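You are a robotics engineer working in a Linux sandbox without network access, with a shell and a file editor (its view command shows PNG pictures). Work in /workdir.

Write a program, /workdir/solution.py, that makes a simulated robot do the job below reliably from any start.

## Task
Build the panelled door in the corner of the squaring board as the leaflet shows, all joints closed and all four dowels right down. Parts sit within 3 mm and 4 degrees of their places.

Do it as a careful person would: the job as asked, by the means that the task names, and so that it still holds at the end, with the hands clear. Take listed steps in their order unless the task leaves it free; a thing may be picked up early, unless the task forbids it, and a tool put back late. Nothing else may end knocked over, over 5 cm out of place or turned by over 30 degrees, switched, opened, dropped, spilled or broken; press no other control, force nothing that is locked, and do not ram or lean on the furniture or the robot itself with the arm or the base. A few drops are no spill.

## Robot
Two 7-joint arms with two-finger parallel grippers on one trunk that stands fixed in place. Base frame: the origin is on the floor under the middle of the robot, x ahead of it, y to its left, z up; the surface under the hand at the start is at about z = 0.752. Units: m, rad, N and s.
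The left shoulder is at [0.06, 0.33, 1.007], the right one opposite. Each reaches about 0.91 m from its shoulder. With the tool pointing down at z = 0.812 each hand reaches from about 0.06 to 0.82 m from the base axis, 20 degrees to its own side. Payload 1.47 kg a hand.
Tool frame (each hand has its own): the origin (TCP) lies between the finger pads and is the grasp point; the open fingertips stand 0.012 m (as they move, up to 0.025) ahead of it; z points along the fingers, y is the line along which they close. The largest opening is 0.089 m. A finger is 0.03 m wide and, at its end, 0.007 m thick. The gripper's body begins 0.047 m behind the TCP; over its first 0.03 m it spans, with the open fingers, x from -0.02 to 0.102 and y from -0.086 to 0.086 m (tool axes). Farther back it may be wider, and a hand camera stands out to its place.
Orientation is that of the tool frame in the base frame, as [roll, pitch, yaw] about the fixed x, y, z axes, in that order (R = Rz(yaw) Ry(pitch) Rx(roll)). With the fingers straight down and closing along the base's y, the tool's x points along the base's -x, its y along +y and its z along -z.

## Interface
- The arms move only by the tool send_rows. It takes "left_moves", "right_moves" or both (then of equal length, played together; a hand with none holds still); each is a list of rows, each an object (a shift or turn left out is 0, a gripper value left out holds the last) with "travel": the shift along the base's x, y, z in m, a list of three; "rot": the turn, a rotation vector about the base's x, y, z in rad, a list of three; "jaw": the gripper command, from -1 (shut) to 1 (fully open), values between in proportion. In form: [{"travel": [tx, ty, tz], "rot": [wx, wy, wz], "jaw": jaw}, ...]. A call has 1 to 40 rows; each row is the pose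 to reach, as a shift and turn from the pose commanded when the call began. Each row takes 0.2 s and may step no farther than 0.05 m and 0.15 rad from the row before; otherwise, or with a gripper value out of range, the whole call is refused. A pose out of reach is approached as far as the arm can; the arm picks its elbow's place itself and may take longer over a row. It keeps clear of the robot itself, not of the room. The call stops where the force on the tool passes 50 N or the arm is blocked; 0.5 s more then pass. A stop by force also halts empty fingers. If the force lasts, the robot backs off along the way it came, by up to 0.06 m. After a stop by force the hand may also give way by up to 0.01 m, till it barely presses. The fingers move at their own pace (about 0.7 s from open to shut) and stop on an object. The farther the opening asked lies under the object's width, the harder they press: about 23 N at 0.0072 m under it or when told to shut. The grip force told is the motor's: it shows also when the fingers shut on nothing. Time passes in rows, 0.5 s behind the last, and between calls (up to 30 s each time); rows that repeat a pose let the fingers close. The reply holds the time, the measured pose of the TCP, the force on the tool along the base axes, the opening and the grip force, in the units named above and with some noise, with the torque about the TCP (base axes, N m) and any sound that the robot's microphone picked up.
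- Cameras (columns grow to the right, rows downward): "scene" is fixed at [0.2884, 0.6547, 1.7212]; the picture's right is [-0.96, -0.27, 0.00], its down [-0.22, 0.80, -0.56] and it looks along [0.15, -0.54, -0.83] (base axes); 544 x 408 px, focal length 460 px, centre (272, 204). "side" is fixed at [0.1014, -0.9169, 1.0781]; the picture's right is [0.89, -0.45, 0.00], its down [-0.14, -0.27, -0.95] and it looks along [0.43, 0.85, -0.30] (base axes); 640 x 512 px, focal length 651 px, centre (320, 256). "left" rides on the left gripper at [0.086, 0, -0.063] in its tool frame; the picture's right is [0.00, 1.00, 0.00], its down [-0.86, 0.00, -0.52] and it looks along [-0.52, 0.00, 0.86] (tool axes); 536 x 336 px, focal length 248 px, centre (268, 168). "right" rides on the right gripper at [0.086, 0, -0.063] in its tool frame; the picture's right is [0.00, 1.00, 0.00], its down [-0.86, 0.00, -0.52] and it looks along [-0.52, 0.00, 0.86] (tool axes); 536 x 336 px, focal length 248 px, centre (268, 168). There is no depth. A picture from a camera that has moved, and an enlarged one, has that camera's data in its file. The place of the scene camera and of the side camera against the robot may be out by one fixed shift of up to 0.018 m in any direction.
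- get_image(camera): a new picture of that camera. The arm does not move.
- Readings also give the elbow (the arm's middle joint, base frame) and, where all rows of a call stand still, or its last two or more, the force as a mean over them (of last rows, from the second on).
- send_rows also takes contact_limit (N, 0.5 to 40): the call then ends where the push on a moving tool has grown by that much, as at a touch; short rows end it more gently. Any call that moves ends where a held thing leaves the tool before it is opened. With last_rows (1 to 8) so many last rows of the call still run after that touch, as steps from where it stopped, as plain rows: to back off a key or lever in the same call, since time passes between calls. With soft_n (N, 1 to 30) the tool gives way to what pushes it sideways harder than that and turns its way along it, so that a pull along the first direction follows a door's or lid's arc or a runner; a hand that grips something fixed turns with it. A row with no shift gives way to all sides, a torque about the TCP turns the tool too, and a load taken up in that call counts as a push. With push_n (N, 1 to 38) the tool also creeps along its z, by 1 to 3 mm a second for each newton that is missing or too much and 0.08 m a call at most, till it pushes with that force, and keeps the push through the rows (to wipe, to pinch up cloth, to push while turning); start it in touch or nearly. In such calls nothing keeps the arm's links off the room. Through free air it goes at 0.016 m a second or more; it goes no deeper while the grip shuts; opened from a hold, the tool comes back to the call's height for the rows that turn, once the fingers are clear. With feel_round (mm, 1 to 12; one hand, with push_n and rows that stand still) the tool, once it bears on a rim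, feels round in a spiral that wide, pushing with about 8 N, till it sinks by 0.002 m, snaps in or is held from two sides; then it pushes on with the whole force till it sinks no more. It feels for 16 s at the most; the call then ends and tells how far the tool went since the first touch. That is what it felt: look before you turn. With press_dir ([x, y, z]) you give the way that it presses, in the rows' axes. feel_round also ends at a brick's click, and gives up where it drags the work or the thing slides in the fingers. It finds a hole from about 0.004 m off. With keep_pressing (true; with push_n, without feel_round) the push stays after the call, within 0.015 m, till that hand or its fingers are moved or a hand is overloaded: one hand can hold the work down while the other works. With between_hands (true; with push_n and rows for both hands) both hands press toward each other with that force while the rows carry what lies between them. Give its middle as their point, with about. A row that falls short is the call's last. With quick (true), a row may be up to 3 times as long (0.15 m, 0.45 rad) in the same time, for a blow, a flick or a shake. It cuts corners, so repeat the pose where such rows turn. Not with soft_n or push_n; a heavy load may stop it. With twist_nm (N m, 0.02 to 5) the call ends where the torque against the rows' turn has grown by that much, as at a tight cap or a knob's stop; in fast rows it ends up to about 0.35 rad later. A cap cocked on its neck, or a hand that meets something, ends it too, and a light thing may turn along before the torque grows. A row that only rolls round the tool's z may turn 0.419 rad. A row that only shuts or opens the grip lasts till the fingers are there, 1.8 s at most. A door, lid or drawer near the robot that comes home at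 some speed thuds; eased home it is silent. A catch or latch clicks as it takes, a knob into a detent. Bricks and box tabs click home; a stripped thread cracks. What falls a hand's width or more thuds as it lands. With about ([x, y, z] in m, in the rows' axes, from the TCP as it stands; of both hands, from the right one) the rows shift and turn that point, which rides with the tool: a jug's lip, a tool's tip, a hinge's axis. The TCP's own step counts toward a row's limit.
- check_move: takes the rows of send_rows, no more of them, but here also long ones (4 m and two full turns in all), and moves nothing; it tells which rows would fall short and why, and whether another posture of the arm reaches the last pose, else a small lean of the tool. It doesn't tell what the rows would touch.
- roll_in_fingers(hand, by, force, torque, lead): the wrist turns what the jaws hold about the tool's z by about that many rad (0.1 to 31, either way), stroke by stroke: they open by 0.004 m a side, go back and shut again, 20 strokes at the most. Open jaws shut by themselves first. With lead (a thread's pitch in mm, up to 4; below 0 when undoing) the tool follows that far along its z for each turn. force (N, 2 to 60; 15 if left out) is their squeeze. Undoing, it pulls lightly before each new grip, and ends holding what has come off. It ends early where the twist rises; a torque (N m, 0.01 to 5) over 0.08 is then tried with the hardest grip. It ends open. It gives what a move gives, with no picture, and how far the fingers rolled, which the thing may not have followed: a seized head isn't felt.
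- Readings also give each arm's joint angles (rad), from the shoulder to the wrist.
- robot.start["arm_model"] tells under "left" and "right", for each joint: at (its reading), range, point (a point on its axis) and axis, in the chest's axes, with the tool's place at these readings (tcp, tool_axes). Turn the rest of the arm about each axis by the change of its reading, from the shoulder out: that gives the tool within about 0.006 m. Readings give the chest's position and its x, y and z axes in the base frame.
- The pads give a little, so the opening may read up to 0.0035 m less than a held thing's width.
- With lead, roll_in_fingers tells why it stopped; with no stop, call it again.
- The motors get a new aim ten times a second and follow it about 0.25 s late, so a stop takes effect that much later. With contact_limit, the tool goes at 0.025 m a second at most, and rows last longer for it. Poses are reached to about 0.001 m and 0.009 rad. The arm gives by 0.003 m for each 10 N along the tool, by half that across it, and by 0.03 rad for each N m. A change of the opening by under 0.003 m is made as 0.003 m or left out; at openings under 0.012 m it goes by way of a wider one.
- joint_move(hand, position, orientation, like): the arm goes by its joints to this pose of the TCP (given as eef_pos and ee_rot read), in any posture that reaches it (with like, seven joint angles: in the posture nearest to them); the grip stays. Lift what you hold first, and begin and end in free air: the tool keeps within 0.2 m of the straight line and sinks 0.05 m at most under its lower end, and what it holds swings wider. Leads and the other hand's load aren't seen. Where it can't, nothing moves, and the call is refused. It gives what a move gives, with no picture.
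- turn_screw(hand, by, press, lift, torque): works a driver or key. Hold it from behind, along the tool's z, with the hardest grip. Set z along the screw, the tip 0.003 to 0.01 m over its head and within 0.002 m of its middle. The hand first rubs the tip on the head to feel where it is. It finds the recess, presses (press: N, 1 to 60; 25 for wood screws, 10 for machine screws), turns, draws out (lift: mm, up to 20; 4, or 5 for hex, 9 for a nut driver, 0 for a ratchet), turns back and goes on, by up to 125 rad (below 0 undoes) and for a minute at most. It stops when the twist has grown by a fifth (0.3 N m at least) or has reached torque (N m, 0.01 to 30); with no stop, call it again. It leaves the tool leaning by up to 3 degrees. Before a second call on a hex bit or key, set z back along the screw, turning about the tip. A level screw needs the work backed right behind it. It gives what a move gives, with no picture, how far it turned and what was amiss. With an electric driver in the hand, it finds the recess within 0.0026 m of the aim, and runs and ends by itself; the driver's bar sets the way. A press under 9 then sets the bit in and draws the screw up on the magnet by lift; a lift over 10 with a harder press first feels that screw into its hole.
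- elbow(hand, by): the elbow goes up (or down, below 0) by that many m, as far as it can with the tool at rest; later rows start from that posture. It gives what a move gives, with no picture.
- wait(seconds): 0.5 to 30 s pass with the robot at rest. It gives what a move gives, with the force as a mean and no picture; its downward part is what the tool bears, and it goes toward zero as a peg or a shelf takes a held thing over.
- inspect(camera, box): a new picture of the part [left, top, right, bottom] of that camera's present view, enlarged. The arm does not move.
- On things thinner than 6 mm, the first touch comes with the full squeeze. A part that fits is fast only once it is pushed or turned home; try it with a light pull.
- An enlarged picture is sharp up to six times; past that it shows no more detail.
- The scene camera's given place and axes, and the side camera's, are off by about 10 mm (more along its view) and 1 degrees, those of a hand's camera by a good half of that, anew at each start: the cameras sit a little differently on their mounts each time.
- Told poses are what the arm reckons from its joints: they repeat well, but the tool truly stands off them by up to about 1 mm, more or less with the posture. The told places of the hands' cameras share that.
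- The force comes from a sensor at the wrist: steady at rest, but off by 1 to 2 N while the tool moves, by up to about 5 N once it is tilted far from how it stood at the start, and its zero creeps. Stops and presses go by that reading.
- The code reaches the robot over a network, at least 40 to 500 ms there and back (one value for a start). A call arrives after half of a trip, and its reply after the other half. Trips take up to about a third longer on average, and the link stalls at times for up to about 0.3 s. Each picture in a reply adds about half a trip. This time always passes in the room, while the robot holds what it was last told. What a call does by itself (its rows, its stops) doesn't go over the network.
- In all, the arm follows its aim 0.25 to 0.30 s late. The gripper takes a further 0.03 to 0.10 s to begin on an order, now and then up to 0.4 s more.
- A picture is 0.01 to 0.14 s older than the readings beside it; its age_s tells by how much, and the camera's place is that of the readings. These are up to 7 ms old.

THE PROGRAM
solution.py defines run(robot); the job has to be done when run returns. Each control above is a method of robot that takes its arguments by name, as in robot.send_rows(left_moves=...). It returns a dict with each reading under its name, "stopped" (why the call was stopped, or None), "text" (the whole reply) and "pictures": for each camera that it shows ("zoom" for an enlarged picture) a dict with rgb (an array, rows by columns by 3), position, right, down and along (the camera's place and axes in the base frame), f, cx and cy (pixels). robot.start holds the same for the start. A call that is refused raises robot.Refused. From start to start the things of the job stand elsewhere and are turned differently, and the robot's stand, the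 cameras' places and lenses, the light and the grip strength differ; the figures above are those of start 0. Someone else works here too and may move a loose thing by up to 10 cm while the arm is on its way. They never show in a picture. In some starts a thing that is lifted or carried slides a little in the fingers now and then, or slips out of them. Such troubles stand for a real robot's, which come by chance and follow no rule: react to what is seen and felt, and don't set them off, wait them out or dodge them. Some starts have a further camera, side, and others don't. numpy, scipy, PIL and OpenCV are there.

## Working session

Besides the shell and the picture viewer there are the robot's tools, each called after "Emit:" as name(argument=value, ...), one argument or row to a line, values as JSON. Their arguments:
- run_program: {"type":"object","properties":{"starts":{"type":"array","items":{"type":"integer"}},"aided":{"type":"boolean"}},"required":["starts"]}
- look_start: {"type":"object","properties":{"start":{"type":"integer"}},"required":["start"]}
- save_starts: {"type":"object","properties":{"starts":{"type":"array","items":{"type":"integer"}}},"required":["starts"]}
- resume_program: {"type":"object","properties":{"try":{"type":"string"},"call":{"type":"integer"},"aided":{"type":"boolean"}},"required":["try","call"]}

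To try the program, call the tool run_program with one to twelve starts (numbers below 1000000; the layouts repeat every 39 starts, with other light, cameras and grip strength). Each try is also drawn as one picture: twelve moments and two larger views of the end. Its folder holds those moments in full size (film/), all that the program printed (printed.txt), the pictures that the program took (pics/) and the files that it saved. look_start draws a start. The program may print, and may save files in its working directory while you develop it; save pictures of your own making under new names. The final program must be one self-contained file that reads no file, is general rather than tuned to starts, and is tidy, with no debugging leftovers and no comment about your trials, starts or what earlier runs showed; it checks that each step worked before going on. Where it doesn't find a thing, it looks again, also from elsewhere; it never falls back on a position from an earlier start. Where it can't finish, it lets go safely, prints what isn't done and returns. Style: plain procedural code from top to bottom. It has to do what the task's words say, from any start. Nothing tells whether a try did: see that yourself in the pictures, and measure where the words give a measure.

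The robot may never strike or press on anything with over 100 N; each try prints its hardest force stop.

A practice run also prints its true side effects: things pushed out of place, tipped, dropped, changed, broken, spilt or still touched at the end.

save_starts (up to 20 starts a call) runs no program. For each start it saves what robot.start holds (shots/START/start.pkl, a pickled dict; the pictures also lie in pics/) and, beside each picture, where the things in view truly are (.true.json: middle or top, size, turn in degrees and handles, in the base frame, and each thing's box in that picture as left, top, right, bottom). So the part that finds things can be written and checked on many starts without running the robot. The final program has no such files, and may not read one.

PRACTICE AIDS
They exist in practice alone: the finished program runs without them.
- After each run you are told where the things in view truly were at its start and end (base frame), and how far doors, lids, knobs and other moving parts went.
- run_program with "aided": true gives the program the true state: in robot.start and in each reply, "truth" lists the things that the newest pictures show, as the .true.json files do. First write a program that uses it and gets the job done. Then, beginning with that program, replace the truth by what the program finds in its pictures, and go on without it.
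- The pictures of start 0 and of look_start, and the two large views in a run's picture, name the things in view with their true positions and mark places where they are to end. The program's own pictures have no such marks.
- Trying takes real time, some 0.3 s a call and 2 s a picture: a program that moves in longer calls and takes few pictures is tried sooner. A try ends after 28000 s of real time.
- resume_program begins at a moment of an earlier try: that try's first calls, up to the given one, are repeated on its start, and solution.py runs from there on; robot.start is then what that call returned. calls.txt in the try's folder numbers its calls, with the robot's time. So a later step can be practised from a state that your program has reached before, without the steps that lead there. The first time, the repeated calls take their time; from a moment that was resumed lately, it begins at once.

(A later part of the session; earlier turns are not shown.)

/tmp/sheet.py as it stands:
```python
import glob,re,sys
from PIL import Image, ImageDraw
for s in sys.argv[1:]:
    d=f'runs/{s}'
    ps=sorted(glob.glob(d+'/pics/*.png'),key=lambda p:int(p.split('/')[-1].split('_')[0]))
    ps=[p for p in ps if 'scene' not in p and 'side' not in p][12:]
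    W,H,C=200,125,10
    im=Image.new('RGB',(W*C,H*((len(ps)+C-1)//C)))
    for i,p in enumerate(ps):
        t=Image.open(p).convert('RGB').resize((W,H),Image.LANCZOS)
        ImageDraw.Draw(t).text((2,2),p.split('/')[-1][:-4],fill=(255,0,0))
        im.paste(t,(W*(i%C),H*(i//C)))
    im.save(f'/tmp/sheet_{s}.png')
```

Emit:
run_program(
  starts=[3900,3902,3904,3905,3907,3909,3911,3913,3915,3917,3919,3921],
)

```text
start 3900: the program ran to its end; ended at 1029 s after 694 calls; force stops 0; side effects: none; picture: runs/039_start3900/film.png
truly, at the start (base frame, m): door stile middle [0.517, 0.17, 0.75], turned 1.0 degrees; end rail middle [0.525, 0.436, 0.75], turned 53.0 degrees; short muntin middle [0.468, -0.541, 0.75], turned -173.0 degrees; raised panel middle [0.521, -0.296, 0.75], turned -111.0 degrees; raised panel middle [0.404, -0.283, 0.75], turned -108.0 degrees; door stile middle [0.695, 0.246, 0.75], turned 1.0 degrees; end rail middle [0.381, 0.359, 0.75], turned 0.0 degrees; short muntin middle [0.545, -0.42, 0.75], turned -90.0 degrees; raised panel middle [0.478, -0.43, 0.75], turned -82.0 degrees; raised panel middle [0.388, -0.421, 0.75], turned -88.0 degrees; lock rail middle [0.62, -0.386, 0.75], turned -6.0 degrees; walnut dowel middle [0.658, 0.391, 0.771], turned -89.0 degrees; walnut dowel middle [0.702, 0.392, 0.771], turned -89.0 degrees; walnut dowel middle [0.659, 0.347, 0.771], turned -89.0 degrees; walnut dowel middle [0.703, 0.348, 0.771], turned -89.0 degrees
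truly, at the end (base frame, m): door stile middle [0.626, -0.05, 0.762], turned -90.0 degrees; end rail middle [0.545, -0.174, 0.762], turned 90.0 degrees; short muntin middle [0.546, 0.013, 0.762], turned -90.0 degrees; raised panel middle [0.584, -0.113, 0.762], turned -90.0 degrees; raised panel middle [0.584, 0.012, 0.762], turned -90.0 degrees; door stile middle [0.465, -0.05, 0.762], turned 90.0 degrees; end rail middle [0.546, 0.075, 0.762], turned -90.0 degrees; short muntin middle [0.546, -0.112, 0.762], turned 90.0 degrees; raised panel middle [0.508, -0.112, 0.762], turned 90.0 degrees; raised panel middle [0.508, 0.012, 0.762], turned 90.0 degrees; lock rail middle [0.545, -0.05, 0.762], turned -90.0 degrees; walnut dowel middle [0.47, 0.076, 0.777], turned -120.0 degrees; walnut dowel middle [0.621, 0.075, 0.777], turned -117.0 degrees; walnut dowel middle [0.469, -0.174, 0.777], turned -152.0 degrees; walnut dowel middle [0.621, -0.175, 0.777], turned -117.0 degrees

start 3902: the program ran to its end; ended at 1194 s after 696 calls; force stops 0; side effects: none; picture: runs/039_start3902/film.png
truly, at the start (base frame, m): door stile middle [0.55, 0.22, 0.75], turned 0.0 degrees; end rail middle [0.79, 0.335, 0.75], turned 133.0 degrees; short muntin middle [0.601, -0.257, 0.75], turned -93.0 degrees; raised panel middle [0.523, -0.238, 0.75], turned -100.0 degrees; raised panel middle [0.394, -0.334, 0.75], turned 83.0 degrees; door stile middle [0.54, 0.293, 0.75], turned -6.0 degrees; end rail middle [0.462, 0.407, 0.75], turned 81.0 degrees; short muntin middle [0.588, -0.381, 0.75], turned -92.0 degrees; raised panel middle [0.525, -0.385, 0.75], turned -91.0 degrees; raised panel middle [0.486, -0.506, 0.75], turned 84.0 degrees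; lock rail middle [0.683, -0.457, 0.75], turned 168.0 degrees; walnut dowel middle [0.63, 0.426, 0.771], turned -89.0 degrees; walnut dowel middle [0.674, 0.427, 0.771], turned -89.0 degrees; walnut dowel middle [0.631, 0.382, 0.771], turned -89.0 degrees; walnut dowel middle [0.675, 0.383, 0.771], turned -89.0 degrees; peg holder middle [0.653, 0.405, 0.752], turned -89.0 degrees
truly, at the end (base frame, m): door stile middle [0.676, 0.0, 0.762], turned -90.0 degrees; end rail middle [0.595, -0.124, 0.762], turned 90.0 degrees; short muntin middle [0.596, 0.063, 0.762], turned -90.0 degrees; raised panel middle [0.633, 0.062, 0.762], turned -90.0 degrees; raised panel middle [0.634, -0.062, 0.762], turned 90.0 degrees; door stile middle [0.515, 0.001, 0.762], turned 90.0 degrees; end rail middle [0.595, 0.125, 0.762], turned -90.0 degrees; short muntin middle [0.595, -0.062, 0.762], turned 90.0 degrees; raised panel middle [0.558, 0.062, 0.762], turned 90.0 degrees; raised panel middle [0.557, -0.062, 0.762], turned -90.0 degrees; lock rail middle [0.595, 0.0, 0.762], turned 90.0 degrees; walnut dowel middle [0.52, 0.126, 0.777], turned -119.0 degrees; walnut dowel middle [0.671, 0.126, 0.777], turned -118.0 degrees; walnut dowel middle [0.519, -0.124, 0.777], turned -117.0 degrees; walnut dowel middle [0.671, -0.125, 0.777], turned -118.0 degrees; peg holder middle [0.651, 0.405, 0.752], turned -88.0 degrees

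start 3904: the program ran to its end; ended at 1042 s after 701 calls; force stops 0; side effects: none; picture: runs/039_start3904/film.png
truly, at the start (base frame, m): door stile middle [0.533, 0.218, 0.75], turned 5.0 degrees; end rail middle [0.504, 0.393, 0.75], turned -85.0 degrees; short muntin middle [0.703, -0.231, 0.75], turned -78.0 degrees; raised panel middle [0.525, -0.241, 0.75], turned -102.0 degrees; raised panel middle [0.414, -0.216, 0.75], turned -132.0 degrees; door stile middle [0.587, 0.302, 0.75], turned 0.0 degrees; end rail middle [0.637, 0.515, 0.75], turned -87.0 degrees; short muntin middle [0.637, -0.402, 0.75], turned -59.0 degrees; raised panel middle [0.524, -0.385, 0.75], turned -102.0 degrees; raised panel middle [0.418, -0.337, 0.75], turned -89.0 degrees; lock rail middle [0.789, -0.366, 0.75], turned 163.0 degrees; walnut dowel middle [0.732, 0.446, 0.771], turned -111.0 degrees; walnut dowel middle [0.773, 0.43, 0.771], turned -111.0 degrees; walnut dowel middle [0.716, 0.405, 0.771], turned -111.0 degrees; walnut dowel middle [0.757, 0.389, 0.771], turned -111.0 degrees; peg holder middle [0.745, 0.418, 0.752], turned -111.0 degrees
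truly, at the end (base frame, m): door stile middle [0.676, 0.0, 0.762], turned -90.0 degrees; end rail middle [0.596, 0.125, 0.762], turned -90.0 degrees; short muntin middle [0.596, 0.063, 0.762], turned 90.0 degrees; raised panel middle [0.634, -0.062, 0.762], turned -90.0 degrees; raised panel middle [0.633, 0.062, 0.762], turned -90.0 degrees; door stile middle [0.515, 0.001, 0.762], turned 90.0 degrees; end rail middle [0.595, -0.124, 0.762], turned 90.0 degrees; short muntin middle [0.595, -0.062, 0.762], turned 90.0 degrees; raised panel middle [0.557, -0.062, 0.762], turned -90.0 degrees; raised panel middle [0.558, 0.062, 0.762], turned 90.0 degrees; lock rail middle [0.595, 0.0, 0.762], turned 90.0 degrees; walnut dowel middle [0.519, 0.125, 0.777], turned -151.0 degrees; walnut dowel middle [0.671, 0.125, 0.777], turned -153.0 degrees; walnut dowel middle [0.52, -0.125, 0.777], turned -180.0 degrees; walnut dowel middle [0.671, -0.125, 0.777], turned 180.0 degrees

start 3905: the program ran to its end; ended at 1261 s after 759 calls; force stops 0; side effects: none; picture: runs/039_start3905/film.png
truly, at the start (base frame, m): door stile middle [0.481, 0.175, 0.75], turned 0.0 degrees; end rail middle [0.449, 0.325, 0.75], turned -101.0 degrees; short muntin middle [0.575, -0.555, 0.75], turned -171.0 degrees; raised panel middle [0.518, -0.297, 0.75], turned 123.0 degrees; raised panel middle [0.375, -0.272, 0.75], turned -93.0 degrees; door stile middle [0.526, 0.25, 0.75], turned 1.0 degrees; end rail middle [0.439, 0.491, 0.75], turned -78.0 degrees; short muntin middle [0.603, -0.415, 0.75], turned -86.0 degrees; raised panel middle [0.458, -0.43, 0.75], turned -85.0 degrees; raised panel middle [0.351, -0.406, 0.75], turned -92.0 degrees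; lock rail middle [0.694, -0.293, 0.75], turned 112.0 degrees; walnut dowel middle [0.622, 0.361, 0.771], turned -77.0 degrees; walnut dowel middle [0.665, 0.371, 0.771], turned -77.0 degrees; walnut dowel middle [0.633, 0.318, 0.771], turned -77.0 degrees; walnut dowel middle [0.676, 0.328, 0.771], turned -77.0 degrees; peg holder middle [0.649, 0.344, 0.752], turned -77.0 degrees
truly, at the end (base frame, m): door stile middle [0.626, -0.05, 0.762], turned -90.0 degrees; end rail middle [0.546, 0.075, 0.762], turned -90.0 degrees; short muntin middle [0.546, -0.112, 0.762], turned -90.0 degrees; raised panel middle [0.584, -0.112, 0.762], turned -90.0 degrees; raised panel middle [0.584, 0.012, 0.762], turned -90.0 degrees; door stile middle [0.465, -0.049, 0.762], turned 90.0 degrees; end rail middle [0.545, -0.174, 0.762], turned 90.0 degrees; short muntin middle [0.545, 0.013, 0.762], turned 90.0 degrees; raised panel middle [0.508, -0.112, 0.762], turned 90.0 degrees; raised panel middle [0.507, 0.012, 0.762], turned 90.0 degrees; lock rail middle [0.545, -0.05, 0.762], turned 90.0 degrees; walnut dowel middle [0.469, 0.076, 0.777], turned -120.0 degrees; walnut dowel middle [0.621, 0.075, 0.777], turned -119.0 degrees; walnut dowel middle [0.469, -0.174, 0.777], turned -123.0 degrees; walnut dowel middle [0.621, -0.175, 0.777], turned -116.0 degrees; peg holder middle [0.647, 0.344, 0.752], turned -76.0 degrees

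start 3907: the program ran to its end; ended at 1352 s after 755 calls; force stops 0; side effects: none; picture: runs/039_start3907/film.png
truly, at the start (base frame, m): door stile middle [0.594, 0.216, 0.75], turned -4.0 degrees; end rail middle [0.535, 0.364, 0.75], turned -90.0 degrees; short muntin middle [0.708, -0.249, 0.75], turned -108.0 degrees; raised panel middle [0.552, -0.221, 0.75], turned -89.0 degrees; raised panel middle [0.464, -0.229, 0.75], turned -77.0 degrees; door stile middle [0.579, 0.297, 0.75], turned -2.0 degrees; end rail middle [0.532, 0.506, 0.75], turned 37.0 degrees; short muntin middle [0.576, -0.501, 0.75], turned 9.0 degrees; raised panel middle [0.605, -0.354, 0.75], turned -87.0 degrees; raised panel middle [0.467, -0.366, 0.75], turned -96.0 degrees; lock rail middle [0.869, -0.325, 0.75], turned 104.0 degrees; walnut dowel middle [0.74, 0.441, 0.771], turned -81.0 degrees; walnut dowel middle [0.783, 0.448, 0.771], turned -81.0 degrees; walnut dowel middle [0.747, 0.397, 0.771], turned -81.0 degrees; walnut dowel middle [0.79, 0.405, 0.771], turned -81.0 degrees; peg holder middle [0.765, 0.423, 0.752], turned -81.0 degrees
truly, at the end (base frame, m): door stile middle [0.726, 0.0, 0.762], turned -90.0 degrees; end rail middle [0.646, 0.125, 0.762], turned -90.0 degrees; short muntin middle [0.645, 0.063, 0.762], turned -90.0 degrees; raised panel middle [0.683, 0.063, 0.762], turned -90.0 degrees; raised panel middle [0.684, -0.063, 0.762], turned -90.0 degrees; door stile middle [0.565, 0.001, 0.762], turned 90.0 degrees; end rail middle [0.645, -0.124, 0.762], turned 90.0 degrees; short muntin middle [0.646, -0.062, 0.762], turned 90.0 degrees; raised panel middle [0.608, 0.062, 0.762], turned 90.0 degrees; raised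 panel middle [0.607, -0.062, 0.762], turned -90.0 degrees; lock rail middle [0.645, 0.001, 0.762], turned 90.0 degrees; walnut dowel middle [0.57, 0.126, 0.777], turned -154.0 degrees; walnut dowel middle [0.721, 0.125, 0.777], turned -120.0 degrees; walnut dowel middle [0.569, -0.124, 0.777], turned -117.0 degrees; walnut dowel middle [0.721, -0.125, 0.777], turned -120.0 degrees

start 3909: the program ran to its end; ended at 1320 s after 709 calls; force stops 0; side effects: none; picture: runs/039_start3909/film.png
truly, at the start (base frame, m): door stile middle [0.467, 0.256, 0.75], turned 9.0 degrees; end rail middle [0.43, 0.353, 0.75], turned -80.0 degrees; short muntin middle [0.741, -0.397, 0.75], turned 162.0 degrees; raised panel middle [0.524, -0.239, 0.75], turned -94.0 degrees; raised panel middle [0.416, -0.258, 0.75], turned 74.0 degrees; door stile middle [0.717, 0.343, 0.75], turned -94.0 degrees; end rail middle [0.417, 0.476, 0.75], turned 108.0 degrees; short muntin middle [0.562, -0.409, 0.75], turned -81.0 degrees; raised panel middle [0.476, -0.406, 0.75], turned 88.0 degrees; raised panel middle [0.461, -0.52, 0.75], turned 5.0 degrees; lock rail middle [0.656, -0.241, 0.75], turned -33.0 degrees; walnut dowel middle [0.57, 0.452, 0.771], turned -83.0 degrees; walnut dowel middle [0.613, 0.457, 0.771], turned -83.0 degrees; walnut dowel middle [0.575, 0.408, 0.771], turned -83.0 degrees; walnut dowel middle [0.619, 0.414, 0.771], turned -83.0 degrees; peg holder middle [0.594, 0.433, 0.752], turned -83.0 degrees
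truly, at the end (base frame, m): door stile middle [0.626, 0.0, 0.762], turned -90.0 degrees; end rail middle [0.546, 0.125, 0.762], turned -90.0 degrees; short muntin middle [0.545, -0.062, 0.762], turned -90.0 degrees; raised panel middle [0.583, -0.062, 0.762], turned -90.0 degrees; raised panel middle [0.583, 0.062, 0.762], turned 90.0 degrees; door stile middle [0.465, 0.0, 0.762], turned 90.0 degrees; end rail middle [0.545, -0.124, 0.762], turned 90.0 degrees; short muntin middle [0.545, 0.063, 0.762], turned 90.0 degrees; raised panel middle [0.508, 0.062, 0.762], turned -90.0 degrees; raised panel middle [0.507, -0.062, 0.762], turned 90.0 degrees; lock rail middle [0.545, 0.0, 0.762], turned -90.0 degrees; walnut dowel middle [0.469, 0.125, 0.777], turned -119.0 degrees; walnut dowel middle [0.621, 0.125, 0.777], turned -117.0 degrees; walnut dowel middle [0.469, -0.124, 0.777], turned -151.0 degrees; walnut dowel middle [0.621, -0.125, 0.777], turned -118.0 degrees; peg holder middle [0.592, 0.432, 0.752], turned -83.0 degrees

start 3911: the program ran to its end; ended at 1071 s after 718 calls; force stops 0; side effects: none; picture: runs/039_start3911/film.png
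truly, at the start (base frame, m): door stile middle [0.585, 0.197, 0.75], turned 21.0 degrees; end rail middle [0.506, 0.328, 0.75], turned -89.0 degrees; short muntin middle [0.652, -0.285, 0.75], turned -99.0 degrees; raised panel middle [0.582, -0.278, 0.75], turned -90.0 degrees; raised panel middle [0.465, -0.267, 0.75], turned 2.0 degrees; door stile middle [0.64, 0.501, 0.75], turned 9.0 degrees; end rail middle [0.549, 0.396, 0.75], turned -97.0 degrees; short muntin middle [0.711, -0.496, 0.75], turned 61.0 degrees; raised panel middle [0.558, -0.423, 0.75], turned -90.0 degrees; raised panel middle [0.459, -0.404, 0.75], turned 5.0 degrees; lock rail middle [0.766, -0.323, 0.75], turned 177.0 degrees; walnut dowel middle [0.686, 0.397, 0.771], turned -98.0 degrees; walnut dowel middle [0.729, 0.392, 0.771], turned -98.0 degrees; walnut dowel middle [0.68, 0.354, 0.771], turned -98.0 degrees; walnut dowel middle [0.723, 0.348, 0.771], turned -98.0 degrees
truly, at the end (base frame, m): door stile middle [0.726, -0.05, 0.762], turned -90.0 degrees; end rail middle [0.646, 0.075, 0.762], turned -90.0 degrees; short muntin middle [0.645, 0.013, 0.762], turned -90.0 degrees; raised panel middle [0.683, -0.112, 0.762], turned -90.0 degrees; raised panel middle [0.683, 0.012, 0.762], turned 90.0 degrees; door stile middle [0.565, -0.049, 0.762], turned 90.0 degrees; end rail middle [0.645, -0.174, 0.762], turned 90.0 degrees; short muntin middle [0.645, -0.112, 0.762], turned 90.0 degrees; raised panel middle [0.607, -0.112, 0.762], turned 90.0 degrees; raised panel middle [0.607, 0.012, 0.762], turned 90.0 degrees; lock rail middle [0.645, -0.05, 0.762], turned -90.0 degrees; walnut dowel middle [0.57, 0.075, 0.777], turned -118.0 degrees; walnut dowel middle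 [0.721, 0.075, 0.777], turned -120.0 degrees; walnut dowel middle [0.57, -0.175, 0.777], turned -117.0 degrees; walnut dowel middle [0.721, -0.175, 0.777], turned -120.0 degrees

start 3913: the program ran to its end; ended at 1276 s after 739 calls; force stops 0; side effects: none; picture: runs/039_start3913/film.png
truly, at the start (base frame, m): door stile middle [0.639, 0.226, 0.75], turned -4.0 degrees; end rail middle [0.535, 0.364, 0.75], turned -90.0 degrees; short muntin middle [0.644, -0.231, 0.75], turned -88.0 degrees; raised panel middle [0.57, -0.225, 0.75], turned -83.0 degrees; raised panel middle [0.473, -0.289, 0.75], turned -105.0 degrees; door stile middle [0.608, 0.304, 0.75], turned 0.0 degrees; end rail middle [0.525, 0.522, 0.75], turned 180.0 degrees; short muntin middle [0.848, -0.306, 0.75], turned 55.0 degrees; raised panel middle [0.622, -0.383, 0.75], turned -93.0 degrees; raised panel middle [0.543, -0.506, 0.75], turned 161.0 degrees; lock rail middle [0.706, -0.262, 0.75], turned 6.0 degrees; walnut dowel middle [0.718, 0.41, 0.771], turned -87.0 degrees; walnut dowel middle [0.762, 0.412, 0.771], turned -87.0 degrees; walnut dowel middle [0.72, 0.366, 0.771], turned -87.0 degrees; walnut dowel middle [0.764, 0.368, 0.771], turned -87.0 degrees
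truly, at the end (base frame, m): door stile middle [0.726, 0.0, 0.762], turned -90.0 degrees; end rail middle [0.645, -0.124, 0.762], turned 90.0 degrees; short muntin middle [0.645, 0.063, 0.762], turned -90.0 degrees; raised panel middle [0.683, 0.063, 0.762], turned -90.0 degrees; raised panel middle [0.683, -0.063, 0.762], turned 90.0 degrees; door stile middle [0.565, 0.001, 0.762], turned 90.0 degrees; end rail middle [0.646, 0.125, 0.762], turned -90.0 degrees; short muntin middle [0.645, -0.062, 0.762], turned 90.0 degrees; raised panel middle [0.607, 0.062, 0.762], turned 90.0 degrees; raised panel middle [0.607, -0.062, 0.762], turned -90.0 degrees; lock rail middle [0.645, 0.0, 0.762], turned -90.0 degrees; walnut dowel middle [0.569, 0.126, 0.777], turned -120.0 degrees; walnut dowel middle [0.721, 0.125, 0.777], turned -119.0 degrees; walnut dowel middle [0.57, -0.125, 0.777], turned -119.0 degrees; walnut dowel middle [0.721, -0.125, 0.777], turned -117.0 degrees

start 3915: the program ran to its end; ended at 1117 s after 742 calls; force stops 0; side effects: none; picture: runs/039_start3915/film.png
truly, at the start (base frame, m): door stile middle [0.672, 0.331, 0.75], turned -2.0 degrees; end rail middle [0.492, 0.16, 0.75], turned -87.0 degrees; short muntin middle [0.681, -0.454, 0.75], turned 144.0 degrees; raised panel middle [0.528, -0.433, 0.75], turned -81.0 degrees; raised panel middle [0.43, -0.442, 0.75], turned 93.0 degrees; door stile middle [0.547, 0.08, 0.75], turned 175.0 degrees; end rail middle [0.512, 0.255, 0.75], turned -96.0 degrees; short muntin middle [0.709, -0.598, 0.75], turned -139.0 degrees; raised panel middle [0.555, -0.62, 0.75], turned -79.0 degrees; raised panel middle [0.449, -0.569, 0.75], turned -55.0 degrees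; lock rail middle [0.826, -0.436, 0.75], turned 154.0 degrees; walnut dowel middle [0.654, 0.249, 0.771], turned -73.0 degrees; walnut dowel middle [0.697, 0.262, 0.771], turned -73.0 degrees; walnut dowel middle [0.667, 0.207, 0.771], turned -73.0 degrees; walnut dowel middle [0.709, 0.22, 0.771], turned -73.0 degrees
truly, at the end (base frame, m): door stile middle [0.515, -0.2, 0.762], turned 90.0 degrees; end rail middle [0.595, -0.075, 0.762], turned -90.0 degrees; short muntin middle [0.595, -0.137, 0.762], turned -90.0 degrees; raised panel middle [0.633, -0.137, 0.762], turned 90.0 degrees; raised panel middle [0.634, -0.262, 0.762], turned -90.0 degrees; door stile middle [0.676, -0.2, 0.762], turned -90.0 degrees; end rail middle [0.595, -0.324, 0.762], turned 90.0 degrees; short muntin middle [0.595, -0.262, 0.762], turned -90.0 degrees; raised panel middle [0.557, -0.262, 0.762], turned 90.0 degrees; raised panel middle [0.557, -0.138, 0.762], turned 90.0 degrees; lock rail middle [0.595, -0.2, 0.762], turned 90.0 degrees; walnut dowel middle [0.671, -0.325, 0.777], turned -89.0 degrees; walnut dowel middle [0.671, -0.075, 0.777], turned -120.0 degrees; walnut dowel middle [0.52, -0.325, 0.777], turned -150.0 degrees; walnut dowel middle [0.519, -0.074, 0.777], turned -90.0 degrees

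start 3917: the program ran to its end; ended at 1079 s after 737 calls; force stops 0; side effects: none; picture: runs/039_start3917/film.png
truly, at the start (base frame, m): door stile middle [0.526, 0.068, 0.75], turned 6.0 degrees; end rail middle [0.512, 0.212, 0.75], turned -92.0 degrees; short muntin middle [0.626, -0.387, 0.75], turned -105.0 degrees; raised panel middle [0.532, -0.403, 0.75], turned -86.0 degrees; raised panel middle [0.403, -0.359, 0.75], turned -48.0 degrees; door stile middle [0.567, 0.148, 0.75], turned 0.0 degrees; end rail middle [0.475, 0.369, 0.75], turned -69.0 degrees; short muntin middle [0.631, -0.51, 0.75], turned -69.0 degrees; raised panel middle [0.527, -0.52, 0.75], turned -90.0 degrees; raised panel middle [0.442, -0.53, 0.75], turned 80.0 degrees; lock rail middle [0.734, -0.486, 0.75], turned -157.0 degrees; walnut dowel middle [0.727, 0.272, 0.771], turned -116.0 degrees; walnut dowel middle [0.766, 0.253, 0.771], turned -116.0 degrees; walnut dowel middle [0.708, 0.232, 0.771], turned -116.0 degrees; walnut dowel middle [0.747, 0.213, 0.771], turned -116.0 degrees; peg holder middle [0.737, 0.243, 0.752], turned -116.0 degrees
truly, at the end (base frame, m): door stile middle [0.676, -0.15, 0.762], turned -90.0 degrees; end rail middle [0.595, -0.025, 0.762], turned -90.0 degrees; short muntin middle [0.595, -0.087, 0.762], turned -90.0 degrees; raised panel middle [0.633, -0.212, 0.762], turned 90.0 degrees; raised panel middle [0.633, -0.087, 0.762], turned 90.0 degrees; door stile middle [0.515, -0.149, 0.762], turned 90.0 degrees; end rail middle [0.595, -0.274, 0.762], turned 90.0 degrees; short muntin middle [0.596, -0.212, 0.762], turned 90.0 degrees; raised panel middle [0.557, -0.212, 0.762], turned 89.0 degrees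; raised panel middle [0.557, -0.088, 0.762], turned -90.0 degrees; lock rail middle [0.595, -0.149, 0.762], turned -90.0 degrees; walnut dowel middle [0.52, -0.024, 0.777], turned -117.0 degrees; walnut dowel middle [0.671, -0.025, 0.777], turned -120.0 degrees; walnut dowel middle [0.671, -0.275, 0.777], turned 180.0 degrees; walnut dowel middle [0.52, -0.275, 0.777], turned -153.0 degrees

start 3919: the program ran to its end; ended at 1096 s after 735 calls; force stops 0; side effects: none; picture: runs/039_start3919/film.png
truly, at the start (base frame, m): door stile middle [0.436, 0.22, 0.75], turned -4.0 degrees; end rail middle [0.428, 0.406, 0.75], turned -95.0 degrees; short muntin middle [0.572, -0.248, 0.75], turned -69.0 degrees; raised panel middle [0.364, -0.24, 0.75], turned -86.0 degrees; raised panel middle [0.304, -0.342, 0.75], turned 171.0 degrees; door stile middle [0.485, 0.301, 0.75], turned -1.0 degrees; end rail middle [0.452, 0.504, 0.75], turned 95.0 degrees; short muntin middle [0.488, -0.352, 0.75], turned 5.0 degrees; raised panel middle [0.514, -0.445, 0.75], turned -174.0 degrees; raised panel middle [0.379, -0.481, 0.75], turned -50.0 degrees; lock rail middle [0.711, -0.392, 0.75], turned 98.0 degrees; walnut dowel middle [0.592, 0.415, 0.771], turned -78.0 degrees; walnut dowel middle [0.634, 0.424, 0.771], turned -78.0 degrees; walnut dowel middle [0.601, 0.372, 0.771], turned -78.0 degrees; walnut dowel middle [0.644, 0.381, 0.771], turned -78.0 degrees; peg holder middle [0.618, 0.398, 0.752], turned -78.0 degrees
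truly, at the end (base frame, m): door stile middle [0.576, 0.0, 0.762], turned -90.0 degrees; end rail middle [0.495, 0.125, 0.762], turned -90.0 degrees; short muntin middle [0.495, 0.063, 0.762], turned 90.0 degrees; raised panel middle [0.534, 0.063, 0.762], turned -90.0 degrees; raised panel middle [0.533, -0.062, 0.762], turned -90.0 degrees; door stile middle [0.415, 0.001, 0.762], turned 90.0 degrees; end rail middle [0.495, -0.124, 0.762], turned 90.0 degrees; short muntin middle [0.495, -0.062, 0.762], turned 90.0 degrees; raised panel middle [0.458, 0.062, 0.762], turned -90.0 degrees; raised panel middle [0.458, -0.062, 0.762], turned 90.0 degrees; lock rail middle [0.495, 0.0, 0.762], turned 90.0 degrees; walnut dowel middle [0.42, 0.126, 0.777], turned -120.0 degrees; walnut dowel middle [0.571, 0.125, 0.777], turned -119.0 degrees; walnut dowel middle [0.419, -0.125, 0.777], turned -150.0 degrees; walnut dowel middle [0.571, -0.124, 0.777], turned -118.0 degrees; peg holder middle [0.616, 0.398, 0.752], turned -77.0 degrees

start 3921: the program ran to its end; ended at 1284 s after 807 calls; force stops 0; side effects: none; picture: runs/039_start3921/film.png
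truly, at the start (base frame, m): door stile middle [0.61, 0.18, 0.75], turned 3.0 degrees; end rail middle [0.513, 0.359, 0.75], turned -75.0 degrees; short muntin middle [0.64, -0.287, 0.75], turned -89.0 degrees; raised panel middle [0.573, -0.277, 0.75], turned -83.0 degrees; raised panel middle [0.464, -0.314, 0.75], turned -78.0 degrees; door stile middle [0.792, 0.431, 0.75], turned 90.0 degrees; end rail middle [0.537, 0.461, 0.75], turned 88.0 degrees; short muntin middle [0.895, -0.353, 0.75], turned -8.0 degrees; raised panel middle [0.605, -0.46, 0.75], turned 62.0 degrees; raised panel middle [0.499, -0.433, 0.75], turned 96.0 degrees; lock rail middle [0.696, -0.331, 0.75], turned 0.0 degrees; walnut dowel middle [0.678, 0.404, 0.771], turned -83.0 degrees; walnut dowel middle [0.722, 0.409, 0.771], turned -83.0 degrees; walnut dowel middle [0.683, 0.36, 0.771], turned -83.0 degrees; walnut dowel middle [0.727, 0.365, 0.771], turned -83.0 degrees
truly, at the end (base frame, m): door stile middle [0.726, -0.05, 0.762], turned -90.0 degrees; end rail middle [0.645, 0.075, 0.762], turned -90.0 degrees; short muntin middle [0.645, 0.013, 0.762], turned -90.0 degrees; raised panel middle [0.607, 0.012, 0.762], turned 90.0 degrees; raised panel middle [0.683, 0.014, 0.762], turned 90.0 degrees; door stile middle [0.565, -0.049, 0.762], turned 90.0 degrees; end rail middle [0.645, -0.174, 0.762], turned 90.0 degrees; short muntin middle [0.645, -0.112, 0.762], turned 90.0 degrees; raised panel middle [0.607, -0.112, 0.762], turned 90.0 degrees; raised panel middle [0.683, -0.112, 0.762], turned -89.0 degrees; lock rail middle [0.645, -0.05, 0.762], turned 90.0 degrees; walnut dowel middle [0.721, 0.075, 0.777], turned -118.0 degrees; walnut dowel middle [0.721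, -0.175, 0.777], turned 153.0 degrees; walnut dowel middle [0.57, -0.174, 0.777], turned -119.0 degrees; walnut dowel middle [0.57, 0.076, 0.777], turned -117.0 degrees
```

```bash
cd /workdir && for d in runs/039_*; do echo "$d: $(ls $d/pics/*.png | wc -l) pics; printed: [$(head -3 $d/printed.txt)]"; done; python /tmp/sheet.py $(ls runs | grep ^039_)
```

```text
runs/039_start3900: 103 pics; printed: []
runs/039_start3902: 103 pics; printed: []
runs/039_start3904: 103 pics; printed: []
runs/039_start3905: 115 pics; printed: []
runs/039_start3907: 114 pics; printed: []
runs/039_start3909: 103 pics; printed: []
runs/039_start3911: 107 pics; printed: []
runs/039_start3913: 111 pics; printed: []
runs/039_start3915: 110 pics; printed: []
runs/039_start3917: 111 pics; printed: []
runs/039_start3919: 111 pics; printed: []
runs/039_start3921: 123 pics; printed: []
```

```bash
cd /workdir && python - <<'E'
from PIL import Image
for name,ss in (('a',(3905,3907)),('b',(3911,3913)),('c',(3915,3917)),('d',(3919,3921))):
    ims=[Image.open(f'/tmp/sheet_039_start{s}.png') for s in ss]
    ims=[i.resize((int(i.width*.75),int(i.height*.75)),Image.LANCZOS) for i in ims]
    out=Image.new('RGB',(ims[0].width,sum(i.height for i in ims)+10),(255,255,255)); y=0
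    for i in ims: out.paste(i,(0,y)); y+=i.height+10
    out.save(f'/tmp/pair_{name}.png')
E
```

```text
(no output)
```

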